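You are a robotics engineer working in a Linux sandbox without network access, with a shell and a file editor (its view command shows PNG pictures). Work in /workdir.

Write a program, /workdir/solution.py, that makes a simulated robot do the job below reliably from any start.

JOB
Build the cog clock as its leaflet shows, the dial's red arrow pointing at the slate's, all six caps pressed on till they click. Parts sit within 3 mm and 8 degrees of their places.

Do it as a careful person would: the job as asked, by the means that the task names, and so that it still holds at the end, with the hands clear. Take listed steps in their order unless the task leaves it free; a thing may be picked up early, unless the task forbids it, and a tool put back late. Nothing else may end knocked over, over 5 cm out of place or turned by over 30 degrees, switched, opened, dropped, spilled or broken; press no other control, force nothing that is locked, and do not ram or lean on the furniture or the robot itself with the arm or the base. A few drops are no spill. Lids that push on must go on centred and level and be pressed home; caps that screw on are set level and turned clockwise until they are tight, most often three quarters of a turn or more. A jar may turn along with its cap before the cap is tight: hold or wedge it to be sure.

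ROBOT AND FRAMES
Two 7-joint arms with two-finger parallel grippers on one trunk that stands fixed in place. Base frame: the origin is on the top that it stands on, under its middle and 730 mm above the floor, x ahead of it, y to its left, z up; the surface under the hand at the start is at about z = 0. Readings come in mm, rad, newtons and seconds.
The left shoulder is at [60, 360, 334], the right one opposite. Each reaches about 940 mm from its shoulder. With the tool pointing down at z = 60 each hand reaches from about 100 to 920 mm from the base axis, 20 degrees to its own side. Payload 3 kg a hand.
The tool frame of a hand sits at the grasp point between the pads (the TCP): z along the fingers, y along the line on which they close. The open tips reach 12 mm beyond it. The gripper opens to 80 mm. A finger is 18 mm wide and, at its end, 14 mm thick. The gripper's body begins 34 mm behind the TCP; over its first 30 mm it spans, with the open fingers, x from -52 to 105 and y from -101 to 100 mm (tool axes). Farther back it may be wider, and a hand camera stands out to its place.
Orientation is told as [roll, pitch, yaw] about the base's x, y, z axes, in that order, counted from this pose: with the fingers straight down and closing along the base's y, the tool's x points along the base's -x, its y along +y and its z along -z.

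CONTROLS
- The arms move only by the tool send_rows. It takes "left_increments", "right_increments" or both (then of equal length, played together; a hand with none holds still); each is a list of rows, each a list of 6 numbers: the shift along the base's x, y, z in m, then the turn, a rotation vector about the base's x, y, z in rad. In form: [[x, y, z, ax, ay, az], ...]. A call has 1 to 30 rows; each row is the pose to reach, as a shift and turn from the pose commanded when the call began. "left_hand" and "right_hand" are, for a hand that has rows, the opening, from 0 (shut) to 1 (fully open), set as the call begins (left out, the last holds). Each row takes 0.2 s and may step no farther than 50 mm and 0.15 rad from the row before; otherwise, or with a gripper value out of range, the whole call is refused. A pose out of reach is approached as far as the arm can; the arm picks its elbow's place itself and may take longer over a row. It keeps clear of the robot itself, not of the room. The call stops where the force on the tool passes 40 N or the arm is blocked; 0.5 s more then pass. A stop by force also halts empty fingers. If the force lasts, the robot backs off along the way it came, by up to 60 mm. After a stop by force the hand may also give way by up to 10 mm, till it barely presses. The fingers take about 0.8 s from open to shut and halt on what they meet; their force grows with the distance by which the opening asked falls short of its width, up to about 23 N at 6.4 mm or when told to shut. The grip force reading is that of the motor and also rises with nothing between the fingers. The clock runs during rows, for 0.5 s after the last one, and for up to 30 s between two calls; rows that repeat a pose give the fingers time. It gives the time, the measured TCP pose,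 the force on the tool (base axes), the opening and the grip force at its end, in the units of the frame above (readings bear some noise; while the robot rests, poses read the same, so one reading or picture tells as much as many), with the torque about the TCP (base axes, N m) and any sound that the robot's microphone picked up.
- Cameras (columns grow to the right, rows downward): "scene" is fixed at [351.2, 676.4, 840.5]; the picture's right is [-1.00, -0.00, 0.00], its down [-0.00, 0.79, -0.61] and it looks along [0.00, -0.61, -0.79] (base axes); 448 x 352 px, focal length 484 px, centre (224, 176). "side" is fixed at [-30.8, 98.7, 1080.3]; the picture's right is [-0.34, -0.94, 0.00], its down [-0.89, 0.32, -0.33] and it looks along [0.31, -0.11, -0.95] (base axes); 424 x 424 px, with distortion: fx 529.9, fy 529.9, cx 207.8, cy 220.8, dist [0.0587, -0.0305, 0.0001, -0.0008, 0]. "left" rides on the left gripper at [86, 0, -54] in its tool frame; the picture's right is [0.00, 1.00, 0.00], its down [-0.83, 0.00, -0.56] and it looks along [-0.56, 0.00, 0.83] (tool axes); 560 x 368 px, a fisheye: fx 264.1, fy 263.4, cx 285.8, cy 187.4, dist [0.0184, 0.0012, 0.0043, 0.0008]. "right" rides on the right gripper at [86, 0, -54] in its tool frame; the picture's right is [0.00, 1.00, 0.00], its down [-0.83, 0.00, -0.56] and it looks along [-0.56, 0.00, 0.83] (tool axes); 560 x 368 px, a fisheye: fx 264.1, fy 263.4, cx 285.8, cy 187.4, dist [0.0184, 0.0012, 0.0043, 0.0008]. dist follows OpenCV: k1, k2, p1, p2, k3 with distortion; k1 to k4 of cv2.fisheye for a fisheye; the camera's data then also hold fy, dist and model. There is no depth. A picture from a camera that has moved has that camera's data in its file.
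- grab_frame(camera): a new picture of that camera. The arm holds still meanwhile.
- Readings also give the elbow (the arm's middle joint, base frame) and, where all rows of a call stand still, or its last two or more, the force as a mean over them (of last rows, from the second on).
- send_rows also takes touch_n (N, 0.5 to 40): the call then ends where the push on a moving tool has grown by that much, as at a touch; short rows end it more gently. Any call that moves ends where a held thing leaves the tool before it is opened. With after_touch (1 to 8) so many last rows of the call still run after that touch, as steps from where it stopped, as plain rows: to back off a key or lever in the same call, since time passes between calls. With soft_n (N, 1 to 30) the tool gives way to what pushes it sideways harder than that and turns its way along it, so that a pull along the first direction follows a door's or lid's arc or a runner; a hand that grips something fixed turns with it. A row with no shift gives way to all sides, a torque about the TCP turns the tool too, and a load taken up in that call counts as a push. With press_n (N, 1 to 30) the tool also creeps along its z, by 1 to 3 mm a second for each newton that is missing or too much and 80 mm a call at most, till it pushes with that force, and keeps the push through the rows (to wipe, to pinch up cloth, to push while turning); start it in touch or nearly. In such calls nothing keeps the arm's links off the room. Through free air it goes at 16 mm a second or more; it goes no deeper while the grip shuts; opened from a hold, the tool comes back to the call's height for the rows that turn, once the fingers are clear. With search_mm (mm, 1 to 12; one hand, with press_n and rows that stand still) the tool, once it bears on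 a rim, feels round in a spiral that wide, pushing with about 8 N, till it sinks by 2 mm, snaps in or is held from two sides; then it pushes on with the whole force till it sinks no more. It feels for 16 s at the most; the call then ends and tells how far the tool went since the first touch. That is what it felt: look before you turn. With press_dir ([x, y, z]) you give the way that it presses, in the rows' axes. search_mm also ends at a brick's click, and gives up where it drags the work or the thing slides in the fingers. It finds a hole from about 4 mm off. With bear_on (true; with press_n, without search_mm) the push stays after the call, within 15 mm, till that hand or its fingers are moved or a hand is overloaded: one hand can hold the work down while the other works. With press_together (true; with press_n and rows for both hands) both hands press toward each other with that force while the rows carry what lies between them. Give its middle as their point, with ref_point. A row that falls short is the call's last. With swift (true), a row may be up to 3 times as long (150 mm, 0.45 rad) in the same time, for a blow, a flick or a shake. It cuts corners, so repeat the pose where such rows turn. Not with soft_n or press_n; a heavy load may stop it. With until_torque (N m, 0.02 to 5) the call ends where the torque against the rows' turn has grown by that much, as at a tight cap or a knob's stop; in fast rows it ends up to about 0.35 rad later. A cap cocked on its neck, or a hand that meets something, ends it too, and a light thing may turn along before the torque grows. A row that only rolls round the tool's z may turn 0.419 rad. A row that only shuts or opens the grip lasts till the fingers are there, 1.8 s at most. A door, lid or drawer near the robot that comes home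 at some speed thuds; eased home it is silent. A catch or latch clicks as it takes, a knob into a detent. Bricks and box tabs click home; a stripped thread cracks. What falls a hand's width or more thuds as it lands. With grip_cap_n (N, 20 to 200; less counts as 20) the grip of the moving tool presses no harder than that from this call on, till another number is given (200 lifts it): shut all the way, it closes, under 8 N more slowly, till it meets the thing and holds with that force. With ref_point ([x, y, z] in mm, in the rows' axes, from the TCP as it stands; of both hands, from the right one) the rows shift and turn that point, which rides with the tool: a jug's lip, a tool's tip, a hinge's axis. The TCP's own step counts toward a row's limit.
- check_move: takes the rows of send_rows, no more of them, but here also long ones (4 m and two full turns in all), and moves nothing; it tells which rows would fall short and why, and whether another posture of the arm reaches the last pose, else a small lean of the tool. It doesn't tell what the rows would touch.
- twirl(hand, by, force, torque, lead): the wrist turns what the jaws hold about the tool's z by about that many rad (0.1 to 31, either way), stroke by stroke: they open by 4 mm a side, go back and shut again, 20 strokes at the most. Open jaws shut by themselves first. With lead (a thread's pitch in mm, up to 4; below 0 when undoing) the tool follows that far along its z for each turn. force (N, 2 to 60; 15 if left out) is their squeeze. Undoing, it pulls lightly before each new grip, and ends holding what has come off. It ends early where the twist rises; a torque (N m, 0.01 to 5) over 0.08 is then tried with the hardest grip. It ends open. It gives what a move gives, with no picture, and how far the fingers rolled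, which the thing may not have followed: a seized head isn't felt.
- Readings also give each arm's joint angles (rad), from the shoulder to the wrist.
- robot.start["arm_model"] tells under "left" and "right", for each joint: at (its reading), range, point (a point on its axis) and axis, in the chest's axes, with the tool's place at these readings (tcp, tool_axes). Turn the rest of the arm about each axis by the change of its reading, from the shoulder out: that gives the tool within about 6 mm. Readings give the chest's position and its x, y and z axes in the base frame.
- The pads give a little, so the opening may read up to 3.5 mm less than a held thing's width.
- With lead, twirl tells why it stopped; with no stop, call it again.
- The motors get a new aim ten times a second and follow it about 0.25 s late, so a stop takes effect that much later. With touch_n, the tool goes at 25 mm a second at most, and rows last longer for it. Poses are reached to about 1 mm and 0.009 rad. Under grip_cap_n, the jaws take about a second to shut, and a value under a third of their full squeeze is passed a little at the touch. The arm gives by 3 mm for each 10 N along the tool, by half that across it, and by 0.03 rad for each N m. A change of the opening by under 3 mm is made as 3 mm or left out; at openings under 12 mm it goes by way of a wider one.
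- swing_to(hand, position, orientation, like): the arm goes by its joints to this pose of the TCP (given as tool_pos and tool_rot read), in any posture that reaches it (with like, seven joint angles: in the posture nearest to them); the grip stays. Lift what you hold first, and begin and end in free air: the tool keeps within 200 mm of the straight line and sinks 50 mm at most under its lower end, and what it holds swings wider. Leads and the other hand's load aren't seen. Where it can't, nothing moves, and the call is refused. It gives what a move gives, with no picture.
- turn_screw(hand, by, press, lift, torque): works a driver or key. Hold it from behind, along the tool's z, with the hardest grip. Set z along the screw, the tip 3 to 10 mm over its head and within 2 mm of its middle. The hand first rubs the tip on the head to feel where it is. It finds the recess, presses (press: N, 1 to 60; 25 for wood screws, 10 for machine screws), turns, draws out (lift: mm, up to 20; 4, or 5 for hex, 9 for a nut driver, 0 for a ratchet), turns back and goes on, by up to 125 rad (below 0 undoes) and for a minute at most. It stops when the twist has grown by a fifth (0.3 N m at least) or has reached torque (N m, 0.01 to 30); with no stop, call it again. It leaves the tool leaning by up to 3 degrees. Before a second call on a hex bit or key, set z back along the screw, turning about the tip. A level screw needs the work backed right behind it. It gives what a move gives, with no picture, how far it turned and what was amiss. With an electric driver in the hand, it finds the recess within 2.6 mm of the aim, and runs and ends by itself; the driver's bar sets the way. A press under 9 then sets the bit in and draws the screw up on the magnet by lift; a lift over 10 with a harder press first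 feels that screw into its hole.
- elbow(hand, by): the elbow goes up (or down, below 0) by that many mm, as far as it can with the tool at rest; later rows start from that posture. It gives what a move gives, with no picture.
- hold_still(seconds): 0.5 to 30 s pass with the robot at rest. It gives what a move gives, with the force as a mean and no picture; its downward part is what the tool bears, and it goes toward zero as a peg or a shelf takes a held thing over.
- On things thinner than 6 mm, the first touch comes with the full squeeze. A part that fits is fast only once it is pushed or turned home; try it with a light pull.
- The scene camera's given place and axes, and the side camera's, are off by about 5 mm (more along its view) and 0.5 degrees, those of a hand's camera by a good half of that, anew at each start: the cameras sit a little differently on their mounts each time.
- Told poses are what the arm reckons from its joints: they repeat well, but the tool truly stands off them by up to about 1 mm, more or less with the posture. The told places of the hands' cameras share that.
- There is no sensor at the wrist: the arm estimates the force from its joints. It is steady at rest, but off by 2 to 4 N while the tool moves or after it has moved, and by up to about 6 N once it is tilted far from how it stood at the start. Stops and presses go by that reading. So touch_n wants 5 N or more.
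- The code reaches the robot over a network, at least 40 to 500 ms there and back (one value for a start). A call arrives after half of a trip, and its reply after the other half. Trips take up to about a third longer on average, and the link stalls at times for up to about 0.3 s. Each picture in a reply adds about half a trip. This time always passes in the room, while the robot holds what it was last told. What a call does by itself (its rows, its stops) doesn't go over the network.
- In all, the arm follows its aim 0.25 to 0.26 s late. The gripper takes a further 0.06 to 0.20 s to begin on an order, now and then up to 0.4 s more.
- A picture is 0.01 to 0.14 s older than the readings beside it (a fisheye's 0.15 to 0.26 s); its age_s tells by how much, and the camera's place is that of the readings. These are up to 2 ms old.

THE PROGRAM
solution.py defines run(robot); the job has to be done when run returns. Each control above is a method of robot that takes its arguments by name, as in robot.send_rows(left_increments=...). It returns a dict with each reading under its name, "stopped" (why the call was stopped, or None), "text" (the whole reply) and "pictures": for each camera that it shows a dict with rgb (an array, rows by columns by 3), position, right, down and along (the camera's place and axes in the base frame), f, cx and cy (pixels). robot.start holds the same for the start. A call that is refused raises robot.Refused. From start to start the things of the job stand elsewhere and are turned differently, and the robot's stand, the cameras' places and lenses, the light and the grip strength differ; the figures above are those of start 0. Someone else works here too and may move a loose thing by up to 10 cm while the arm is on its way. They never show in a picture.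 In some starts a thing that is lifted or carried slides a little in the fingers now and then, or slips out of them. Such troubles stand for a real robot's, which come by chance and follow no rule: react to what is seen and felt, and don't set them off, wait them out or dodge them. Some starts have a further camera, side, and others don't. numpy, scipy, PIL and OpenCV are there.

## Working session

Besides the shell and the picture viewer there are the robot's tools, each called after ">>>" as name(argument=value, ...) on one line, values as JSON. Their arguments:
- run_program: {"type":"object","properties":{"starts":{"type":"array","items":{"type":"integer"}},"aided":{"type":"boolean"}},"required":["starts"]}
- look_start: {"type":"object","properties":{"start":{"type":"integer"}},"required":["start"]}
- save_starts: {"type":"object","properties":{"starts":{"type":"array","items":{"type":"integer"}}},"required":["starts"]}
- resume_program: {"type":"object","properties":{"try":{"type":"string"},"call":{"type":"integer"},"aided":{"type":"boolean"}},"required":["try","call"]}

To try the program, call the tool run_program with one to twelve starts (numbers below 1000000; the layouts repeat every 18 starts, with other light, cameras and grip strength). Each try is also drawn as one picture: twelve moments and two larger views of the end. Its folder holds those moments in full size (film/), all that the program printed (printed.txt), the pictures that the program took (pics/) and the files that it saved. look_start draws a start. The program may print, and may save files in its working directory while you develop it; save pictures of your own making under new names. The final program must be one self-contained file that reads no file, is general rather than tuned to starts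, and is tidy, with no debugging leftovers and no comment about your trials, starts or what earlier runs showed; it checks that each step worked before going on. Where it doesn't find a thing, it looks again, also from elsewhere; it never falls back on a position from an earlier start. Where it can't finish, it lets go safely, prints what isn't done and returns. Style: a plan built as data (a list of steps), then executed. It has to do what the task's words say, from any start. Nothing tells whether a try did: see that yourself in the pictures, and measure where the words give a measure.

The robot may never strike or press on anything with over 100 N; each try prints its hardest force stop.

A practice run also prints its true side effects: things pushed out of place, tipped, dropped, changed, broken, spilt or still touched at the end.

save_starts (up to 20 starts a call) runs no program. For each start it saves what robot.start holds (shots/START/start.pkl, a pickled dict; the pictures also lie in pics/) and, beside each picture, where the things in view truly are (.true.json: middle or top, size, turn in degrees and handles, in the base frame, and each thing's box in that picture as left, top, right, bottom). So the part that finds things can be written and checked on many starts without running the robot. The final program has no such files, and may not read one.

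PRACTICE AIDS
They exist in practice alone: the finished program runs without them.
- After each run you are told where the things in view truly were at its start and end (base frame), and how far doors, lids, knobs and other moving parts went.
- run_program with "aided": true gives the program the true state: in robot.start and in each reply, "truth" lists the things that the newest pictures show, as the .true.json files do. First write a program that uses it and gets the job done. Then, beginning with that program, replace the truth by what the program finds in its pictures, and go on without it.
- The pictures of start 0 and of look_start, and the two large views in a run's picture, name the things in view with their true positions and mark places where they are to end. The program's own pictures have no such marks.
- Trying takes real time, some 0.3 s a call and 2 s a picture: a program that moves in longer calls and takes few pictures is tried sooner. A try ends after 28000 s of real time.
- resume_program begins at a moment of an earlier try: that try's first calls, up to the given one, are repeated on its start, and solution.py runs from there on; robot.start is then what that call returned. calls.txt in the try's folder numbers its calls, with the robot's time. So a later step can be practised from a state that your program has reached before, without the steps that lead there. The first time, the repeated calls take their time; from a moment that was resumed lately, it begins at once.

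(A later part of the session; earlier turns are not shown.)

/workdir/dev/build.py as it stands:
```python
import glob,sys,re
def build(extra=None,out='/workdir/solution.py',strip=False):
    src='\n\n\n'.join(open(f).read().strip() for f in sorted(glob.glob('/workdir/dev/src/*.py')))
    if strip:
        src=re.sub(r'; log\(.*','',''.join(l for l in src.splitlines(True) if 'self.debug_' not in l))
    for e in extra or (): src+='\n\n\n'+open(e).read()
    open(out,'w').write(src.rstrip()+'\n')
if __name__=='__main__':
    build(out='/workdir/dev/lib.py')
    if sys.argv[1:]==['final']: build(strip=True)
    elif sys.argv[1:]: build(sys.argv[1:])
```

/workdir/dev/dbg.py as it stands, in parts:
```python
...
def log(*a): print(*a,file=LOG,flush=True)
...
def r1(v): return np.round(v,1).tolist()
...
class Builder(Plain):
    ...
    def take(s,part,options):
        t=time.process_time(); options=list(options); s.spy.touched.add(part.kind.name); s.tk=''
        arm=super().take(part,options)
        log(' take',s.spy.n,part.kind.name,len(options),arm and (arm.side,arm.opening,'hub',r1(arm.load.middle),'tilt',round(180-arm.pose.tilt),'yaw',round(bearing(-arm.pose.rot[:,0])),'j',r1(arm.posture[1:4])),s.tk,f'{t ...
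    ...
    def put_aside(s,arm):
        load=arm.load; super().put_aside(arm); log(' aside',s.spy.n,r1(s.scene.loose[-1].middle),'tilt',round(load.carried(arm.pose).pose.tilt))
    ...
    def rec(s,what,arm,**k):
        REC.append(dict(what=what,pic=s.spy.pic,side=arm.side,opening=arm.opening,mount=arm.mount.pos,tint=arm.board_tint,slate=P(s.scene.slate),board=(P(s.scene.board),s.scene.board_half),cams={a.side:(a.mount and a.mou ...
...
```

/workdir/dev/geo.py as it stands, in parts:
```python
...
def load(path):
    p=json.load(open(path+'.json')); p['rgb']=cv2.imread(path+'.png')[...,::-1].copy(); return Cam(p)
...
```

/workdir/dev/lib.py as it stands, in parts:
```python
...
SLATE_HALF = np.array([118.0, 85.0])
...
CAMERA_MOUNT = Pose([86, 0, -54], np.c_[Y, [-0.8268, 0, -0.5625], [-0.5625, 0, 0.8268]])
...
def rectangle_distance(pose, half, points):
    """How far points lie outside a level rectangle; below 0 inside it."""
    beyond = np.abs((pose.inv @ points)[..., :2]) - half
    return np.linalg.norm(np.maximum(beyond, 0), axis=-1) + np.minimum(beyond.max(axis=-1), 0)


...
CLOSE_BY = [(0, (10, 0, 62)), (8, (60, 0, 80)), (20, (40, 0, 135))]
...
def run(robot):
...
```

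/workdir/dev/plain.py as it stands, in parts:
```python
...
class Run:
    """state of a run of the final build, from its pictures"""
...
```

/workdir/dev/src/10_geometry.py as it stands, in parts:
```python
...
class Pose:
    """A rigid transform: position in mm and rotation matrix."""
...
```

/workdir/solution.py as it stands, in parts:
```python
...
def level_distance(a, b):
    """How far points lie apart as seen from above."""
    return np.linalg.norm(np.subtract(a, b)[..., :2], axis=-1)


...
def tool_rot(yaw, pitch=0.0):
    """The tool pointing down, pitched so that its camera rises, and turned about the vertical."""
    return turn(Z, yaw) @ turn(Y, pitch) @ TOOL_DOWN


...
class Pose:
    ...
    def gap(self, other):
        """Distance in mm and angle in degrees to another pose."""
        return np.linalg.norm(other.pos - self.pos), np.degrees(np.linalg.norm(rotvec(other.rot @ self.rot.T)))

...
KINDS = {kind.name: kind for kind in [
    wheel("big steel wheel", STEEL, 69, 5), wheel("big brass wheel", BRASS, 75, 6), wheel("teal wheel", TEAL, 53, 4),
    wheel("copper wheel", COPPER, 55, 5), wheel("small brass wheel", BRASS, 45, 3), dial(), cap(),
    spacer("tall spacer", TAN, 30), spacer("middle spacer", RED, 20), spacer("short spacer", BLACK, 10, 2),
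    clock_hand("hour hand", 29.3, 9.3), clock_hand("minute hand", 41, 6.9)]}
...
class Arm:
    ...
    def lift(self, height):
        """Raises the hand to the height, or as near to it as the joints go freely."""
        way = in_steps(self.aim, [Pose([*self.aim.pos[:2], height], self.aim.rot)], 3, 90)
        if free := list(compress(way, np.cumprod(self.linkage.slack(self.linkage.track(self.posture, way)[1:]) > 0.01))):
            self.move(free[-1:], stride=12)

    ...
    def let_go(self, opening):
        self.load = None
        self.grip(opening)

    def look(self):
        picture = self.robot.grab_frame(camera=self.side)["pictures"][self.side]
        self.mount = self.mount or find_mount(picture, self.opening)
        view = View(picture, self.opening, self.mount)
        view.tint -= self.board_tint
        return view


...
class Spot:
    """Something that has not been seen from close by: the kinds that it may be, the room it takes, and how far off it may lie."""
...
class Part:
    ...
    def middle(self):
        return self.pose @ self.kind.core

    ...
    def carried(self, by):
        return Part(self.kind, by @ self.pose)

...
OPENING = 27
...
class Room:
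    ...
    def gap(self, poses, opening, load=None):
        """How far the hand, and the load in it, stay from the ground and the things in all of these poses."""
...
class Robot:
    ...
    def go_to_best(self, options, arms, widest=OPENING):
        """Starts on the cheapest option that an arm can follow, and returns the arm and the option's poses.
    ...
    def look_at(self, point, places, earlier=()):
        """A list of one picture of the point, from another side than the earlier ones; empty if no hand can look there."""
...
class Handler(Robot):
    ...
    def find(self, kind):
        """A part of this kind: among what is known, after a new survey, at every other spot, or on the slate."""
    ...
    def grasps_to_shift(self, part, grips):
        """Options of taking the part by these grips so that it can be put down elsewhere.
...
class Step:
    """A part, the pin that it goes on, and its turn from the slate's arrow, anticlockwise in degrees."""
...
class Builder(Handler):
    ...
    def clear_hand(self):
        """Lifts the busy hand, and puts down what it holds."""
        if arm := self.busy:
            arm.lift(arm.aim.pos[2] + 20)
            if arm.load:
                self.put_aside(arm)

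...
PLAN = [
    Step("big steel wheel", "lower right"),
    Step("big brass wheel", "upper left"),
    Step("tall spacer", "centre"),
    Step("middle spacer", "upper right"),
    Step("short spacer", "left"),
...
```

View /workdir/view/a.png

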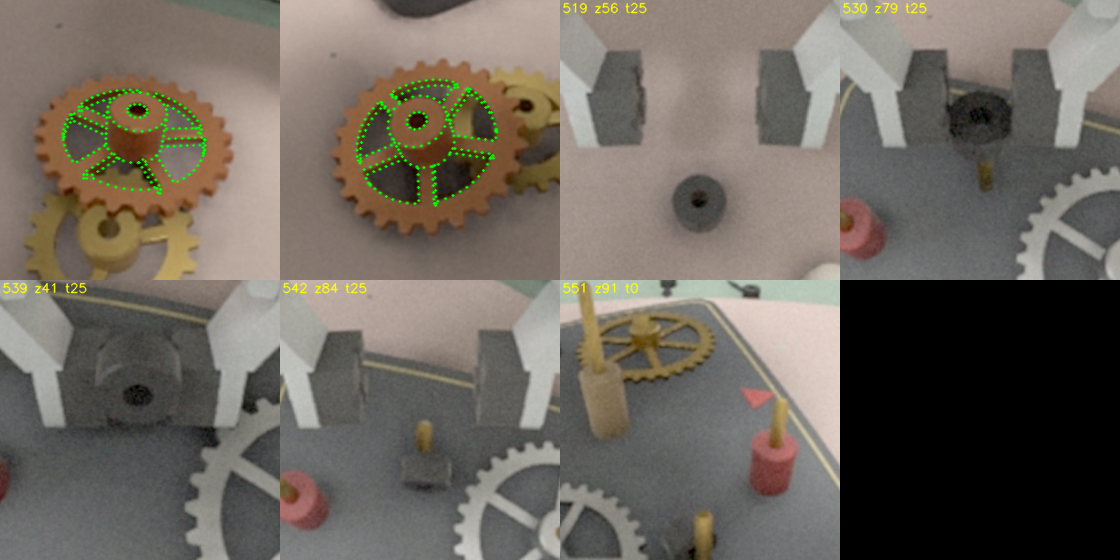

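```bash
cd /workdir/dev && cat src/20_shapes.py && cat > t_tour.py <<'EOF'
from plain import *
import json
def groups(run,lo=0):
    """consecutive close looks at the same point"""
    G=[]; 
    for f in run.F:
        n=int(f.split('/')[-1].split('_')[0])
        if n<lo: continue
        j=json.load(open(f+'.json')); axes=np.array([j["right"],j["down"],j["along"]],float).T
        tool=Pose(j["position"],Rotation.from_matrix(axes).as_matrix())@CAMERA_MOUNT.inv
        C=np.array([tool@at for _,at in CLOSE_BY])
        if G and len(G[-1][0])==1:
            D=cdist(C,G[-1][1])
            if D.min()<3.5:
                G[-1]=(G[-1][0]+[n],C[np.unravel_index(D.argmin(),D.shape)[0]]); continue
        G.append(([n],C))
    return [(ns,c) for ns,c in G if len(ns)==2]
if __name__=='__main__':
    for name in sorted(os.listdir('/workdir/runs')):
        if name[:3] in('076','077'):
            r=Run(name); G=[(ns,c) for ns,c in groups(r) if rectangle_distance(r.scene.slate,SLATE_HALF,c)<0]
            print(name,len(G),[(ns[0],np.round(c).astype(int).tolist()) for ns,c in G][:6])
EOF
python t_tour.py
```

```text
# ---------------------------------------------------------------- shapes


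class Solid:
    """A convex solid, as the planes that bound it."""

    def __init__(self, normals, points):
        self.normals = np.array(normals, float)
        self.offsets = np.einsum("ij,ij->i", self.normals, np.array(points, float))

    @classmethod
    def box(cls, low, high):
        return cls([-X, -Y, -Z, X, Y, Z], [low] * 3 + [high] * 3)

    def distance(self, points):
        return (points @ self.normals.T - self.offsets).max(axis=-1)

    def hides(self, points, eye, shrink=0.15):
        """Which of the points the solid hides from the eye."""
        start = points @ self.normals.T - self.offsets + shrink
        rate = self.normals @ eye - self.offsets + shrink - start
        crossing = -start / np.where(np.abs(rate) < 1e-9, 1e-9, rate)
        enter = np.where(rate < 0, crossing, 0).max(axis=1)
        leave = np.where(rate < 0, 1, crossing).min(axis=1)
        return np.maximum(enter, 0) < np.minimum(leave, 1)


class Shape:
    """A rigid thing as short pieces of edge, each between two faces, and as convex solids."""

    SMOOTH, CREASE, PAINT, LIGHT_LINE, DARK_LINE = range(5)

    def __init__(self, spacing=2.0):
        self.spacing = spacing
        self.solids = []
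        self.points, self.along, self.face_a, self.face_b = (np.zeros((0, 3)) for _ in range(4))
        self.style = np.zeros(0, int)

    def edge(self, start, end, face_a, face_b, style):
        """For paint, face_a is the surface's normal and face_b points to the darker side."""
        start, end = np.array(start, float), np.array(end, float)
        n = max(1, round(np.linalg.norm(end - start) / self.spacing))
        step = (end - start) / n
        self.points = np.vstack([self.points, start + np.outer(np.arange(n) + 0.5, step)])
        self.along = np.vstack([self.along, np.tile(step, (n, 1))])
        self.face_a = np.vstack([self.face_a, np.tile(face_a, (n, 1))])
        self.face_b = np.vstack([self.face_b, np.tile(face_b, (n, 1))])
        self.style = np.r_[self.style, [style] * n]

    def stack(self, outline, layers, convex=True):
        """A body swept from an anticlockwise outline through layers of (scale, height)."""
        rings = np.array([np.c_[np.array(outline) * scale, [z] * len(outline)] for scale, z in layers])
        ahead = np.roll(rings, -1, axis=1)
        sides = unit(np.cross(ahead[:-1] - rings[:-1], rings[1:] - rings[:-1]))
        faces = np.concatenate([[[-Z] * len(outline)], sides, [[Z] * len(outline)]])

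        def add(start, end, face_a, face_b):
            self.edge(start, end, face_a, face_b, self.CREASE if angle(face_a, face_b) > 50 else self.SMOOTH)

        for k, i in product(range(len(rings)), range(len(outline))):
            add(rings[k, i], ahead[k, i], faces[k, i], faces[k + 1, i])
            if k < len(sides):
                add(rings[k, i], rings[k + 1, i], sides[k, i - 1], sides[k, i])
        if convex:
            self.solids.append(Solid([-Z, Z, *sides.reshape(-1, 3)], [rings[0, 0], rings[-1, 0], *rings[:-1].reshape(-1, 3)]))
        return self

    def prism(self, outline, low, high, convex=True):
        return self.stack(outline, [(1, low), (1, high)], convex)

    def paint(self, outline, z, normal=Z, style=PAINT):
        """A drawn line on a flat face, or the border of a patch or hole that is dark on the outline's left."""
        ring = np.c_[outline, [z] * len(outline)]
        for start, end in zip(ring, np.roll(ring, -1, axis=0)):
            self.edge(start, end, normal, unit(np.cross(Z, end - start)), style)
        return self


076_start1603 3 [(424, [334, -46, 32]), (859, [334, -4, 29]), (881, [392, -5, 29])]
077_start1614 3 [(229, [394, -25, 5]), (604, [421, -150, 30]), (1165, [387, -149, -47])]
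077_start1615 19 [(481, [435, -43, 30]), (879, [362, -81, 30]), (894, [381, -133, 30]), (908, [414, -61, 30]), (921, [433, -114, 33]), (935, [309, -101, 33])]
077_start1616 0 []
077_start1617 0 []
077_start1618 3 [(366, [353, 65, -64]), (475, [390, -97, 31]), (1183, [364, -5, 60])]
077_start1619 2 [(385, [335, -104, 33]), (503, [311, -110, 27])]
077_start1620 0 []
077_start1621 0 []
077_start1622 1 [(960, [410, -137, 27])]
077_start1623 0 []
077_start1624 1 [(92, [382, -71, 30])]
077_start1625 19 [(551, [411, 7, 29]), (975, [350, -59, 29]), (989, [333, -7, 28]), (999, [298, -78, 28]), (1015, [280, -25, 32]), (1029, [404, -42, 31])]
```

```bash
cd /workdir/dev && cat > x_data.py <<'EOF'
PLAN[:] = PLAN[:4]
Sound = Builder
class Builder(Sound):
    def retire(s):
        rng = np.random.default_rng(int(abs(s.arms[0].board_tint).sum() * 1e6))
        try:
            for name in ("short spacer", "short spacer", "hour hand", "minute hand"):
                try:
                    s.step = Step(name, "centre")
                    part = s.find(KINDS[name])
                    arm = s.take(part, s.grasps_to_shift(part, steady_holds))
                    if not arm:
                        s.scene.loose.remove(part); continue
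                    at = s.scene.slate @ [rng.uniform(-85, 85), rng.uniform(-55, 55), 0]
                    room = s.room()
                    opts = [(z, p := Pose([*at[:2], z], tool_rot(yaw, pitch)), partial(lambda p, arm: [p] if room.gap([p], 27, arm.load) > 10 else None, p))
                            for z in (70, 90, 110, 130) for yaw in range(0, 360, 30) for pitch in [rng.choice([0, 12, 25])]]
                    if s.go_to_best(opts, [arm])[0]:
                        held = arm.load.carried(arm.pose)
                        arm.let_go(OPENING); arm.lift(arm.aim.pos[2] + 30); arm.look()
                        T = [t for t in s.spy.truth if name in t['name']]
                        t = min(T, key=lambda t: level_distance(held.middle, np.array(t['centre'])), default=None)
                        log('DROP', name, r1(held.middle), t and (t['centre'], t['tilt']))
                        if t:
                            c = np.array(t['centre'], float); s.scene.loose.append(Spot([], c, held.hull - held.middle + c, 1.0))
                            s.rec('dropped', arm, middle=held.middle, name=name, true=t)
                            for point, n in ((np.r_[held.middle[:2], 29], 2), (c, 3)):
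                                views = []
                                for _ in range(n):
                                    new = s.look_at(point, CLOSE_BY, views); views += new
                                    if new: s.rec('data', s.busy, middle=point, name=name, true=t)
                    else:
                        s.put_aside(arm)
                except Trouble as e:
                    log('TROUBLE', e); s.clear_hand()
        except (Stuck, Trouble) as e:
            log('STUCK', e)
        super().retire()
EOF
cd .. && python dev/build.py dev/dbg.py dev/x_data.py && python -m py_compile solution.py
```

```text
(no output)
```

>>> run_program(starts=[1614,1615,1616,1617,1618,1619,1620,1621,1622,1623,1624,1625], aided=true)

```text
start 1614: the program ran to its end; ended at 903 s after 602 calls; force stops 0; side effects: none; picture: runs/078_start1614/film.png
truly, at the start (base frame, mm): slate plaque middle [365.0, -100.0, 52.0], turned -90.0 degrees; big brass wheel middle [530.0, 214.0, 16.0], turned -177.0 degrees; copper wheel middle [397.0, 77.0, 18.0], turned -25.0 degrees; short spacer middle [310.0, 48.0, 17.0], turned 55.0 degrees; big steel wheel middle [551.0, -424.0, 12.0], turned -35.0 degrees; teal wheel middle [483.0, -282.0, 18.0], turned -28.0 degrees; short spacer middle [255.0, 260.0, 17.0], turned -174.0 degrees; small brass wheel middle [374.0, 153.0, 18.0], turned 94.0 degrees; middle spacer middle [263.0, 196.0, 22.0], turned -103.0 degrees; tall spacer middle [303.0, 153.0, 27.0], turned -158.0 degrees; clock dial middle [322.0, -368.0, 18.0], turned -162.0 degrees; hour hand middle [213.0, -65.0, 17.0], turned 23.0 degrees; minute hand middle [242.0, -121.0, 17.0], turned -40.0 degrees; pearl cap middle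 [106.0, 35.0, 6.0], turned 135.0 degrees; pearl cap middle [202.0, -191.0, 18.0], turned -88.0 degrees; pearl cap middle [251.0, 107.0, 18.0], turned 84.0 degrees
truly, at the end (base frame, mm): slate plaque middle [366.0, -100.0, 52.0], turned -90.0 degrees; big brass wheel middle [396.0, -36.0, 30.0], turned 30.0 degrees; copper wheel middle [397.0, 77.0, 18.0], turned -25.0 degrees; short spacer middle [384.0, -155.0, 32.0], turned -96.0 degrees; big steel wheel middle [332.0, -162.0, 30.0], turned 126.0 degrees; teal wheel middle [483.0, -282.0, 18.0], turned -28.0 degrees; short spacer middle [335.0, -143.0, 31.0], turned 146.0 degrees; small brass wheel middle [374.0, 153.0, 18.0], turned 94.0 degrees; middle spacer middle [418.0, -150.0, 34.0], turned -108.0 degrees; tall spacer middle [366.0, -100.0, 39.0], turned -147.0 degrees; clock dial middle [322.0, -368.0, 18.0], turned -162.0 degrees; hour hand middle [439.0, -106.0, 30.0], turned 51.0 degrees; minute hand middle [406.0, -104.0, 30.0], turned 153.0 degrees; pearl cap middle [106.0, 35.0, 6.0], turned 135.0 degrees; pearl cap middle [202.0, -191.0, 18.0], turned -88.0 degrees; pearl cap middle [251.0, 107.0, 18.0], turned 84.0 degrees
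big brass wheel: the big brass wheel has jammed or tipped on its pin
The clock is built.

start 1615: the program ran to its end; ended at 1050 s after 660 calls; force stops 0; side effects: none; picture: runs/078_start1615/film.png
truly, at the start (base frame, mm): slate plaque middle [371.0, -111.0, 52.0], turned -159.0 degrees; big brass wheel middle [510.0, 204.0, 18.0], turned 94.0 degrees; copper wheel middle [365.0, 195.0, 18.0], turned -172.0 degrees; short spacer middle [200.0, 214.0, 17.0], turned 169.0 degrees; big steel wheel middle [442.0, -364.0, 18.0], turned 86.0 degrees; teal wheel middle [409.0, -279.0, 18.0], turned 177.0 degrees; short spacer middle [99.0, 61.0, 5.0], turned 6.0 degrees; small brass wheel middle [423.0, 59.0, 18.0], turned -57.0 degrees; middle spacer middle [163.0, 96.0, 10.0], turned -59.0 degrees; tall spacer middle [257.0, 304.0, 8.0], turned -4.0 degrees; clock dial middle [335.0, -392.0, 18.0], turned -90.0 degrees; hour hand middle [146.0, -427.0, 5.0], turned 83.0 degrees; minute hand middle [263.0, -500.0, 5.0], turned 146.0 degrees; pearl cap middle [181.0, 34.0, 6.0], turned 72.0 degrees; pearl cap middle [156.0, -177.0, 6.0], turned -134.0 degrees; pearl cap middle [239.0, 175.0, 18.0], turned 159.0 degrees
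truly, at the end (base frame, mm): slate plaque middle [371.0, -110.0, 52.0], turned -159.0 degrees; big brass wheel middle [441.0, -115.0, 30.0], turned 140.0 degrees; copper wheel middle [365.0, 195.0, 18.0], turned -172.0 degrees; short spacer middle [325.0, -117.0, 32.0], turned 30.0 degrees; big steel wheel middle [301.0, -100.0, 30.0], turned 129.0 degrees; teal wheel middle [409.0, -279.0, 18.0], turned 177.0 degrees; short spacer middle [320.0, -163.0, 32.0], turned 150.0 degrees; small brass wheel middle [423.0, 59.0, 18.0], turned -57.0 degrees; middle spacer middle [343.0, -176.0, 34.0], turned -81.0 degrees; tall spacer middle [371.0, -110.0, 39.0], turned 18.0 degrees; clock dial middle [335.0, -392.0, 18.0], turned -90.0 degrees; hour hand middle [287.0, -84.0, 32.0], turned -11.0 degrees; minute hand middle [387.0, -136.0, 29.0], turned 12.0 degrees; pearl cap middle [181.0, 34.0, 6.0], turned 72.0 degrees; pearl cap middle [156.0, -177.0, 6.0], turned -134.0 degrees; pearl cap middle [239.0, 175.0, 18.0], turned 159.0 degrees
The clock is built.

start 1616: the program ran to its end; ended at 750 s after 552 calls; force stops 0; side effects: none; picture: runs/078_start1616/film.png
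truly, at the start (base frame, mm): slate plaque middle [365.0, -50.0, 52.0], turned -90.0 degrees; big brass wheel middle [329.0, 142.0, 18.0], turned 49.0 degrees; copper wheel middle [475.0, 158.0, 18.0], turned 64.0 degrees; short spacer middle [251.0, 189.0, 17.0], turned -179.0 degrees; big steel wheel middle [489.0, -385.0, 18.0], turned 74.0 degrees; teal wheel middle [433.0, -224.0, 18.0], turned 37.0 degrees; short spacer middle [177.0, 210.0, 8.0], turned -88.0 degrees; small brass wheel middle [499.0, -15.0, 18.0], turned 72.0 degrees; middle spacer middle [282.0, 330.0, 10.0], turned -108.0 degrees; tall spacer middle [164.0, 300.0, 8.0], turned 88.0 degrees; clock dial middle [335.0, -342.0, 18.0], turned -90.0 degrees; hour hand middle [187.0, -69.0, 16.0], turned -89.0 degrees; minute hand middle [326.0, -467.0, 5.0], turned 172.0 degrees; pearl cap middle [226.0, 61.0, 18.0], turned 10.0 degrees; pearl cap middle [204.0, -168.0, 18.0], turned 23.0 degrees; pearl cap middle [227.0, 132.0, 18.0], turned -58.0 degrees
truly, at the end (base frame, mm): slate plaque middle [367.0, -50.0, 52.0], turned -90.0 degrees; big brass wheel middle [396.0, 15.0, 30.0], turned 90.0 degrees; copper wheel middle [475.0, 158.0, 18.0], turned 64.0 degrees; short spacer middle [351.0, -161.0, 29.0], turned 156.0 degrees; big steel wheel middle [333.0, -112.0, 30.0], turned 54.0 degrees; teal wheel middle [433.0, -224.0, 18.0], turned 37.0 degrees; short spacer middle [305.0, 96.0, 17.0], turned -108.0 degrees; small brass wheel middle [499.0, -15.0, 18.0], turned 72.0 degrees; middle spacer middle [419.0, -99.0, 34.0], turned -103.0 degrees; tall spacer middle [367.0, -49.0, 39.0], turned 32.0 degrees; clock dial middle [335.0, -342.0, 18.0], turned -90.0 degrees; hour hand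 middle [390.0, 1.0, 37.0], turned -24.0 degrees; minute hand middle [349.0, -101.0, 32.0], turned -149.0 degrees; pearl cap middle [226.0, 61.0, 18.0], turned 10.0 degrees; pearl cap middle [204.0, -168.0, 18.0], turned 23.0 degrees; pearl cap middle [227.0, 132.0, 18.0], turned -58.0 degrees
middle spacer: the middle spacer has jammed or tipped on its pin
The clock is built.

start 1617: the program ran to its end; ended at 629 s after 497 calls; force stops 0; side effects: none; picture: runs/078_start1617/film.png
truly, at the start (base frame, mm): slate plaque middle [375.0, 34.0, 52.0], turned -172.0 degrees; big brass wheel middle [450.0, 310.0, 18.0], turned -90.0 degrees; copper wheel middle [485.0, 209.0, 18.0], turned -29.0 degrees; short spacer middle [206.0, 217.0, 17.0], turned 42.0 degrees; big steel wheel middle [476.0, -333.0, 18.0], turned -107.0 degrees; teal wheel middle [442.0, -197.0, 18.0], turned 170.0 degrees; short spacer middle [283.0, 384.0, 8.0], turned -179.0 degrees; small brass wheel middle [363.0, 234.0, 18.0], turned 143.0 degrees; middle spacer middle [244.0, 303.0, 22.0], turned -13.0 degrees; tall spacer middle [287.0, 229.0, 27.0], turned 86.0 degrees; clock dial middle [335.0, -292.0, 18.0], turned -90.0 degrees; hour hand middle [195.0, -309.0, 17.0], turned 113.0 degrees; minute hand middle [98.0, -118.0, 5.0], turned 149.0 degrees; pearl cap middle [200.0, 152.0, 18.0], turned 175.0 degrees; pearl cap middle [197.0, -175.0, 18.0], turned -68.0 degrees; pearl cap middle [254.0, 245.0, 18.0], turned 73.0 degrees
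truly, at the end (base frame, mm): slate plaque middle [375.0, 34.0, 52.0], turned -172.0 degrees; big brass wheel middle [443.0, 12.0, 30.0], turned -53.0 degrees; copper wheel middle [485.0, 209.0, 18.0], turned -29.0 degrees; short spacer middle [294.0, 66.0, 32.0], turned -45.0 degrees; big steel wheel middle [309.0, 59.0, 30.0], turned -172.0 degrees; teal wheel middle [442.0, -197.0, 18.0], turned 170.0 degrees; short spacer middle [374.0, 77.0, 32.0], turned 149.0 degrees; small brass wheel middle [363.0, 234.0, 18.0], turned 143.0 degrees; middle spacer middle [332.0, -24.0, 34.0], turned -74.0 degrees; tall spacer middle [375.0, 34.0, 39.0], turned 95.0 degrees; clock dial middle [335.0, -292.0, 18.0], turned -90.0 degrees; hour hand middle [387.0, -116.0, 18.0], turned 50.0 degrees; minute hand middle [398.0, 85.0, 29.0], turned 105.0 degrees; pearl cap middle [200.0, 152.0, 18.0], turned 175.0 degrees; pearl cap middle [197.0, -175.0, 18.0], turned -68.0 degrees; pearl cap middle [254.0, 245.0, 18.0], turned 73.0 degrees
The clock is built.

start 1618: the program ran to its end; ended at 952 s after 601 calls; force stops 0; side effects: none; picture: runs/078_start1618/film.png
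truly, at the start (base frame, mm): slate plaque middle [365.0, 0.0, 52.0], turned -90.0 degrees; big brass wheel middle [525.0, 315.0, 17.0], turned 86.0 degrees; copper wheel middle [397.0, 298.0, 18.0], turned -34.0 degrees; short spacer middle [306.0, 165.0, 17.0], turned -23.0 degrees; big steel wheel middle [475.0, -289.0, 18.0], turned -5.0 degrees; teal wheel middle [437.0, -179.0, 18.0], turned 147.0 degrees; short spacer middle [152.0, 198.0, 5.0], turned -173.0 degrees; small brass wheel middle [333.0, 223.0, 18.0], turned -90.0 degrees; middle spacer middle [141.0, 233.0, 10.0], turned 43.0 degrees; tall spacer middle [176.0, 337.0, 15.0], turned 57.0 degrees; clock dial middle [328.0, -332.0, 18.0], turned 129.0 degrees; hour hand middle [118.0, -21.0, 5.0], turned 128.0 degrees; minute hand middle [99.0, -118.0, 5.0], turned 168.0 degrees; pearl cap middle [203.0, 186.0, 18.0], turned -170.0 degrees; pearl cap middle [173.0, -138.0, 6.0], turned 169.0 degrees; pearl cap middle [237.0, 220.0, 18.0], turned -90.0 degrees
truly, at the end (base frame, mm): slate plaque middle [364.0, -1.0, 52.0], turned -90.0 degrees; big brass wheel middle [394.0, 63.0, 30.0], turned 30.0 degrees; copper wheel middle [397.0, 298.0, 18.0], turned -34.0 degrees; short spacer middle [343.0, -7.0, 29.0], turned -168.0 degrees; big steel wheel middle [330.0, -63.0, 30.0], turned -90.0 degrees; teal wheel middle [437.0, -179.0, 18.0], turned 147.0 degrees; short spacer middle [337.0, -32.0, 32.0], turned -52.0 degrees; small brass wheel middle [333.0, 223.0, 18.0], turned -90.0 degrees; middle spacer middle [416.0, -51.0, 34.0], turned 53.0 degrees; tall spacer middle [365.0, -1.0, 39.0], turned 58.0 degrees; clock dial middle [328.0, -332.0, 18.0], turned 129.0 degrees; hour hand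 middle [426.0, -150.0, 17.0], turned 117.0 degrees; minute hand middle [338.0, 66.0, 29.0], turned -156.0 degrees; pearl cap middle [203.0, 186.0, 18.0], turned -170.0 degrees; pearl cap middle [173.0, -138.0, 6.0], turned 169.0 degrees; pearl cap middle [237.0, 220.0, 18.0], turned -90.0 degrees
big brass wheel: the big brass wheel slipped out of the fingers
tall spacer: the tall spacer slipped out of the fingers
The clock is built.

start 1619: the program ran to its end; ended at 966 s after 641 calls; force stops 0; side effects: none; picture: runs/078_start1619/film.png
truly, at the start (base frame, mm): slate plaque middle [315.0, -50.0, 52.0], turned -90.0 degrees; big brass wheel middle [421.0, 239.0, 18.0], turned 24.0 degrees; copper wheel middle [446.0, 145.0, 18.0], turned -97.0 degrees; short spacer middle [178.0, 112.0, 17.0], turned 108.0 degrees; big steel wheel middle [403.0, -393.0, 18.0], turned -11.0 degrees; teal wheel middle [427.0, -215.0, 18.0], turned 65.0 degrees; short spacer middle [148.0, 243.0, 17.0], turned 157.0 degrees; small brass wheel middle [309.0, 158.0, 18.0], turned 157.0 degrees; middle spacer middle [248.0, 120.0, 22.0], turned -56.0 degrees; tall spacer middle [96.0, 257.0, 15.0], turned -123.0 degrees; clock dial middle [285.0, -342.0, 18.0], turned -90.0 degrees; hour hand middle [173.0, -379.0, 17.0], turned 37.0 degrees; minute hand middle [153.0, -52.0, 17.0], turned 122.0 degrees; pearl cap middle [96.0, 77.0, 6.0], turned 122.0 degrees; pearl cap middle [120.0, -222.0, 6.0], turned -175.0 degrees; pearl cap middle [149.0, 190.0, 18.0], turned -31.0 degrees
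truly, at the end (base frame, mm): slate plaque middle [315.0, -51.0, 52.0], turned -90.0 degrees; big brass wheel middle [345.0, 13.0, 30.0], turned -30.0 degrees; copper wheel middle [446.0, 145.0, 18.0], turned -97.0 degrees; short spacer middle [360.0, -9.0, 31.0], turned 98.0 degrees; big steel wheel middle [281.0, -113.0, 30.0], turned -90.0 degrees; teal wheel middle [427.0, -215.0, 18.0], turned 65.0 degrees; short spacer middle [343.0, -126.0, 29.0], turned -87.0 degrees; small brass wheel middle [309.0, 158.0, 18.0], turned 157.0 degrees; middle spacer middle [367.0, -101.0, 34.0], turned -53.0 degrees; tall spacer middle [315.0, -51.0, 39.0], turned -131.0 degrees; clock dial middle [285.0, -342.0, 18.0], turned -90.0 degrees; hour hand middle [382.0, -24.0, 29.0], turned -4.0 degrees; minute hand middle [335.0, -100.0, 29.0], turned -115.0 degrees; pearl cap middle [96.0, 77.0, 6.0], turned 122.0 degrees; pearl cap middle [120.0, -222.0, 6.0], turned -175.0 degrees; pearl cap middle [459.0, 419.0, 6.0], turned -50.0 degrees
The clock is built.

start 1620: the program ran to its end; ended at 1419 s after 1129 calls; force stops 0; side effects: none; picture: runs/078_start1620/film.png
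truly, at the start (base frame, mm): slate plaque middle [361.0, 34.0, 52.0], turned -4.0 degrees; big brass wheel middle [384.0, 304.0, 18.0], turned 28.0 degrees; copper wheel middle [486.0, 318.0, 18.0], turned 174.0 degrees; short spacer middle [205.0, 263.0, 17.0], turned -36.0 degrees; big steel wheel middle [543.0, -336.0, 13.0], turned -148.0 degrees; teal wheel middle [423.0, -290.0, 18.0], turned 10.0 degrees; short spacer middle [212.0, 296.0, 17.0], turned 179.0 degrees; small brass wheel middle [505.0, 210.0, 18.0], turned -4.0 degrees; middle spacer middle [271.0, 327.0, 22.0], turned -117.0 degrees; tall spacer middle [155.0, 176.0, 15.0], turned -78.0 degrees; clock dial middle [335.0, -292.0, 18.0], turned -90.0 degrees; hour hand middle [284.0, -117.0, 17.0], turned -49.0 degrees; minute hand middle [185.0, -56.0, 5.0], turned 90.0 degrees; pearl cap middle [195.0, 126.0, 18.0], turned -55.0 degrees; pearl cap middle [197.0, -199.0, 18.0], turned -54.0 degrees; pearl cap middle [217.0, 198.0, 18.0], turned 56.0 degrees
truly, at the end (base frame, mm): slate plaque middle [362.0, 34.0, 52.0], turned -4.0 degrees; big brass wheel middle [300.0, 68.0, 30.0], turned 116.0 degrees; copper wheel middle [486.0, 318.0, 18.0], turned 174.0 degrees; short spacer middle [205.0, 263.0, 17.0], turned -36.0 degrees; big steel wheel middle [421.0, -4.0, 30.0], turned 140.0 degrees; teal wheel middle [423.0, -290.0, 18.0], turned 10.0 degrees; short spacer middle [403.0, 66.0, 32.0], turned -116.0 degrees; small brass wheel middle [505.0, 210.0, 18.0], turned -4.0 degrees; middle spacer middle [415.0, 82.0, 34.0], turned -119.0 degrees; tall spacer middle [362.0, 34.0, 39.0], turned -86.0 degrees; clock dial middle [335.0, -292.0, 18.0], turned -90.0 degrees; hour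 hand middle [362.0, -99.0, 17.0], turned 86.0 degrees; minute hand middle [185.0, -56.0, 5.0], turned 90.0 degrees; pearl cap middle [195.0, 126.0, 18.0], turned -55.0 degrees; pearl cap middle [197.0, -199.0, 18.0], turned -54.0 degrees; pearl cap middle [217.0, 198.0, 18.0], turned 56.0 degrees
The clock is built.

start 1621: the program ran to its end; ended at 645 s after 490 calls; force stops 0; side effects: none; picture: runs/078_start1621/film.png
truly, at the start (base frame, mm): slate plaque middle [365.0, 0.0, 52.0], turned -90.0 degrees; big brass wheel middle [472.0, 306.0, 18.0], turned 164.0 degrees; copper wheel middle [460.0, 200.0, 18.0], turned -90.0 degrees; short spacer middle [135.0, 211.0, 5.0], turned -165.0 degrees; big steel wheel middle [489.0, -315.0, 18.0], turned -92.0 degrees; teal wheel middle [476.0, -168.0, 18.0], turned 128.0 degrees; short spacer middle [218.0, 118.0, 17.0], turned 50.0 degrees; small brass wheel middle [330.0, 203.0, 18.0], turned -180.0 degrees; middle spacer middle [227.0, 327.0, 22.0], turned -142.0 degrees; tall spacer middle [154.0, 118.0, 15.0], turned 146.0 degrees; clock dial middle [335.0, -292.0, 18.0], turned -90.0 degrees; hour hand middle [147.0, -42.0, 5.0], turned -101.0 degrees; minute hand middle [140.0, 61.0, 5.0], turned -33.0 degrees; pearl cap middle [237.0, 165.0, 18.0], turned -90.0 degrees; pearl cap middle [143.0, -162.0, 6.0], turned 113.0 degrees; pearl cap middle [65.0, 158.0, 6.0], turned 98.0 degrees
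truly, at the end (base frame, mm): slate plaque middle [364.0, -1.0, 52.0], turned -90.0 degrees; big brass wheel middle [394.0, 63.0, 30.0], turned 150.0 degrees; copper wheel middle [460.0, 200.0, 18.0], turned -90.0 degrees; short spacer middle [420.0, 26.0, 32.0], turned -60.0 degrees; big steel wheel middle [329.0, -63.0, 30.0], turned 126.0 degrees; teal wheel middle [476.0, -168.0, 18.0], turned 128.0 degrees; short spacer middle [414.0, 62.0, 32.0], turned 13.0 degrees; small brass wheel middle [330.0, 203.0, 18.0], turned -180.0 degrees; middle spacer middle [416.0, -51.0, 34.0], turned -146.0 degrees; tall spacer middle [364.0, -1.0, 39.0], turned 142.0 degrees; clock dial middle [335.0, -292.0, 18.0], turned -90.0 degrees; hour hand middle [387.0, 102.0, 31.0], turned 54.0 degrees; minute hand middle [401.0, 65.0, 29.0], turned 164.0 degrees; pearl cap middle [237.0, 165.0, 18.0], turned -90.0 degrees; pearl cap middle [143.0, -162.0, 6.0], turned 113.0 degrees; pearl cap middle [65.0, 158.0, 6.0], turned 98.0 degrees
The clock is built.

start 1622: the program ran to its end; ended at 735 s after 507 calls; force stops 0; side effects: none; picture: runs/078_start1622/film.png
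truly, at the start (base frame, mm): slate plaque middle [391.0, -102.0, 52.0], turned 8.0 degrees; big brass wheel middle [514.0, 198.0, 18.0], turned -81.0 degrees; copper wheel middle [342.0, 214.0, 18.0], turned 164.0 degrees; short spacer middle [191.0, 145.0, 17.0], turned 132.0 degrees; big steel wheel middle [533.0, -403.0, 15.0], turned 64.0 degrees; teal wheel middle [486.0, -297.0, 18.0], turned 24.0 degrees; short spacer middle [272.0, 113.0, 17.0], turned -87.0 degrees; small brass wheel middle [381.0, 44.0, 18.0], turned -141.0 degrees; middle spacer middle [179.0, 218.0, 12.0], turned 153.0 degrees; tall spacer middle [282.0, 197.0, 27.0], turned 52.0 degrees; clock dial middle [328.0, -430.0, 18.0], turned -70.0 degrees; hour hand middle [199.0, -207.0, 17.0], turned 150.0 degrees; minute hand middle [223.0, -440.0, 17.0], turned 73.0 degrees; pearl cap middle [119.0, 34.0, 6.0], turned -37.0 degrees; pearl cap middle [151.0, -135.0, 6.0], turned -144.0 degrees; pearl cap middle [79.0, 59.0, 6.0], turned 95.0 degrees
truly, at the end (base frame, mm): slate plaque middle [391.0, -100.0, 52.0], turned 8.0 degrees; big brass wheel middle [323.0, -79.0, 30.0], turned -52.0 degrees; copper wheel middle [342.0, 214.0, 18.0], turned 164.0 degrees; short spacer middle [412.0, 11.0, 17.0], turned -23.0 degrees; big steel wheel middle [457.0, -125.0, 30.0], turned -135.0 degrees; teal wheel middle [486.0, -297.0, 18.0], turned 24.0 degrees; short spacer middle [330.0, -142.0, 29.0], turned 120.0 degrees; small brass wheel middle [381.0, 44.0, 18.0], turned -141.0 degrees; middle spacer middle [433.0, -41.0, 34.0], turned -151.0 degrees; tall spacer middle [391.0, -100.0, 39.0], turned 61.0 degrees; clock dial middle [328.0, -430.0, 18.0], turned -70.0 degrees; hour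 hand middle [430.0, -135.0, 29.0], turned -49.0 degrees; minute hand middle [287.0, -75.0, 33.0], turned 92.0 degrees; pearl cap middle [119.0, 34.0, 6.0], turned -37.0 degrees; pearl cap middle [151.0, -135.0, 6.0], turned -144.0 degrees; pearl cap middle [79.0, 59.0, 6.0], turned 95.0 degrees
The clock is built.

start 1623: the program ran to its end; ended at 812 s after 502 calls; force stops 0; side effects: none; picture: runs/078_start1623/film.png
truly, at the start (base frame, mm): slate plaque middle [365.0, 0.0, 52.0], turned -90.0 degrees; big brass wheel middle [515.0, 280.0, 18.0], turned 162.0 degrees; copper wheel middle [362.0, 295.0, 18.0], turned -66.0 degrees; short spacer middle [218.0, 334.0, 17.0], turned 16.0 degrees; big steel wheel middle [511.0, -363.0, 18.0], turned -135.0 degrees; teal wheel middle [385.0, -180.0, 18.0], turned 108.0 degrees; short spacer middle [131.0, 146.0, 5.0], turned 149.0 degrees; small brass wheel middle [389.0, 175.0, 18.0], turned 67.0 degrees; middle spacer middle [305.0, 397.0, 10.0], turned 113.0 degrees; tall spacer middle [177.0, 349.0, 15.0], turned -161.0 degrees; clock dial middle [327.0, -335.0, 18.0], turned -95.0 degrees; hour hand middle [230.0, -52.0, 17.0], turned 40.0 degrees; minute hand middle [110.0, -151.0, 5.0], turned -53.0 degrees; pearl cap middle [237.0, 165.0, 18.0], turned -90.0 degrees; pearl cap middle [209.0, -200.0, 18.0], turned 5.0 degrees; pearl cap middle [253.0, 202.0, 18.0], turned 15.0 degrees
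truly, at the end (base frame, mm): slate plaque middle [364.0, 0.0, 52.0], turned -90.0 degrees; big brass wheel middle [393.0, 64.0, 30.0], turned -150.0 degrees; copper wheel middle [362.0, 295.0, 18.0], turned -66.0 degrees; short spacer middle [373.0, -86.0, 29.0], turned 140.0 degrees; big steel wheel middle [329.0, -62.0, 30.0], turned -162.0 degrees; teal wheel middle [385.0, -180.0, 18.0], turned 108.0 degrees; short spacer middle [442.0, 13.0, 29.0], turned 25.0 degrees; small brass wheel middle [389.0, 175.0, 18.0], turned 67.0 degrees; middle spacer middle [416.0, -51.0, 34.0], turned 117.0 degrees; tall spacer middle [364.0, 0.0, 39.0], turned -173.0 degrees; clock dial middle [327.0, -335.0, 18.0], turned -95.0 degrees; hour hand middle [442.0, -29.0, 29.0], turned -99.0 degrees; minute hand middle [270.0, 65.0, 24.0], turned -7.0 degrees; pearl cap middle [237.0, 165.0, 18.0], turned -90.0 degrees; pearl cap middle [209.0, -200.0, 18.0], turned 5.0 degrees; pearl cap middle [253.0, 202.0, 18.0], turned 15.0 degrees
The clock is built.

start 1624: the program ran to its end; ended at 889 s after 641 calls; force stops 0; side effects: none; picture: runs/078_start1624/film.png
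truly, at the start (base frame, mm): slate plaque middle [424.0, -15.0, 52.0], turned -100.0 degrees; big brass wheel middle [493.0, 294.0, 18.0], turned 175.0 degrees; copper wheel middle [386.0, 161.0, 18.0], turned -175.0 degrees; short spacer middle [190.0, 311.0, 17.0], turned 49.0 degrees; big steel wheel middle [508.0, -352.0, 18.0], turned -54.0 degrees; teal wheel middle [443.0, -216.0, 18.0], turned -47.0 degrees; short spacer middle [279.0, 168.0, 17.0], turned -156.0 degrees; small brass wheel middle [387.0, 231.0, 18.0], turned -173.0 degrees; middle spacer middle [274.0, 406.0, 10.0], turned -87.0 degrees; tall spacer middle [162.0, 208.0, 15.0], turned 131.0 degrees; clock dial middle [323.0, -334.0, 18.0], turned -69.0 degrees; hour hand middle [220.0, -25.0, 17.0], turned -13.0 degrees; minute hand middle [139.0, -246.0, 5.0], turned 73.0 degrees; pearl cap middle [96.0, 170.0, 6.0], turned 20.0 degrees; pearl cap middle [207.0, -147.0, 18.0], turned 13.0 degrees; pearl cap middle [61.0, 244.0, 6.0], turned 16.0 degrees
truly, at the end (base frame, mm): slate plaque middle [424.0, -15.0, 52.0], turned -100.0 degrees; big brass wheel middle [465.0, 43.0, 30.0], turned -100.0 degrees; copper wheel middle [386.0, 161.0, 18.0], turned -175.0 degrees; short spacer middle [438.0, 63.0, 32.0], turned 120.0 degrees; big steel wheel middle [380.0, -71.0, 30.0], turned -100.0 degrees; teal wheel middle [443.0, -216.0, 18.0], turned -47.0 degrees; short spacer middle [419.0, -1.0, 29.0], turned 136.0 degrees; small brass wheel middle [387.0, 231.0, 18.0], turned -173.0 degrees; middle spacer middle [467.0, -74.0, 34.0], turned -96.0 degrees; tall spacer middle [424.0, -16.0, 39.0], turned 136.0 degrees; clock dial middle [323.0, -334.0, 18.0], turned -69.0 degrees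; hour hand middle [457.0, -56.0, 29.0], turned -76.0 degrees; minute hand middle [488.0, 79.0, 29.0], turned 59.0 degrees; pearl cap middle [96.0, 170.0, 6.0], turned 20.0 degrees; pearl cap middle [207.0, -147.0, 18.0], turned 12.0 degrees; pearl cap middle [61.0, 244.0, 6.0], turned 16.0 degrees
big brass wheel: the big brass wheel slipped out of the fingers
The clock is built.

start 1625: the program ran to its end; ended at 805 s after 593 calls; force stops 0; side effects: none; picture: runs/078_start1625/film.png
truly, at the start (base frame, mm): slate plaque middle [344.0, -32.0, 52.0], turned 19.0 degrees; big brass wheel middle [426.0, 274.0, 18.0], turned 164.0 degrees; copper wheel middle [454.0, 159.0, 18.0], turned -91.0 degrees; short spacer middle [260.0, 113.0, 17.0], turned 157.0 degrees; big steel wheel middle [510.0, -339.0, 17.0], turned 80.0 degrees; teal wheel middle [343.0, -238.0, 18.0], turned 146.0 degrees; short spacer middle [281.0, 306.0, 17.0], turned -166.0 degrees; small brass wheel middle [377.0, 181.0, 18.0], turned 141.0 degrees; middle spacer middle [241.0, 342.0, 10.0], turned -160.0 degrees; tall spacer middle [149.0, 239.0, 15.0], turned 11.0 degrees; clock dial middle [293.0, -366.0, 18.0], turned -169.0 degrees; hour hand middle [138.0, -25.0, 5.0], turned -89.0 degrees; minute hand middle [137.0, 34.0, 5.0], turned 117.0 degrees; pearl cap middle [249.0, 149.0, 18.0], turned 130.0 degrees; pearl cap middle [181.0, -181.0, 18.0], turned -90.0 degrees; pearl cap middle [216.0, 196.0, 18.0], turned 137.0 degrees
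truly, at the end (base frame, mm): slate plaque middle [343.0, -32.0, 52.0], turned 19.0 degrees; big brass wheel middle [273.0, -24.0, 30.0], turned -161.0 degrees; copper wheel middle [454.0, 159.0, 18.0], turned -91.0 degrees; short spacer middle [410.0, 47.0, 29.0], turned 47.0 degrees; big steel wheel middle [413.0, -44.0, 30.0], turned 161.0 degrees; teal wheel middle [343.0, -238.0, 18.0], turned 146.0 degrees; short spacer middle [277.0, -46.0, 32.0], turned -31.0 degrees; small brass wheel middle [377.0, 181.0, 18.0], turned 141.0 degrees; middle spacer middle [373.0, 33.0, 34.0], turned -156.0 degrees; tall spacer middle [343.0, -32.0, 39.0], turned 29.0 degrees; clock dial middle [293.0, -366.0, 18.0], turned -169.0 degrees; hour hand middle [266.0, -40.0, 38.0], turned 16.0 degrees; minute hand middle [382.0, 46.0, 29.0], turned -148.0 degrees; pearl cap middle [249.0, 149.0, 18.0], turned 130.0 degrees; pearl cap middle [181.0, -181.0, 18.0], turned -90.0 degrees; pearl cap middle [216.0, 196.0, 18.0], turned 137.0 degrees
big steel wheel: the big steel wheel slipped out of the fingers
middle spacer: the middle spacer has jammed or tipped on its pin
The clock is built.
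```

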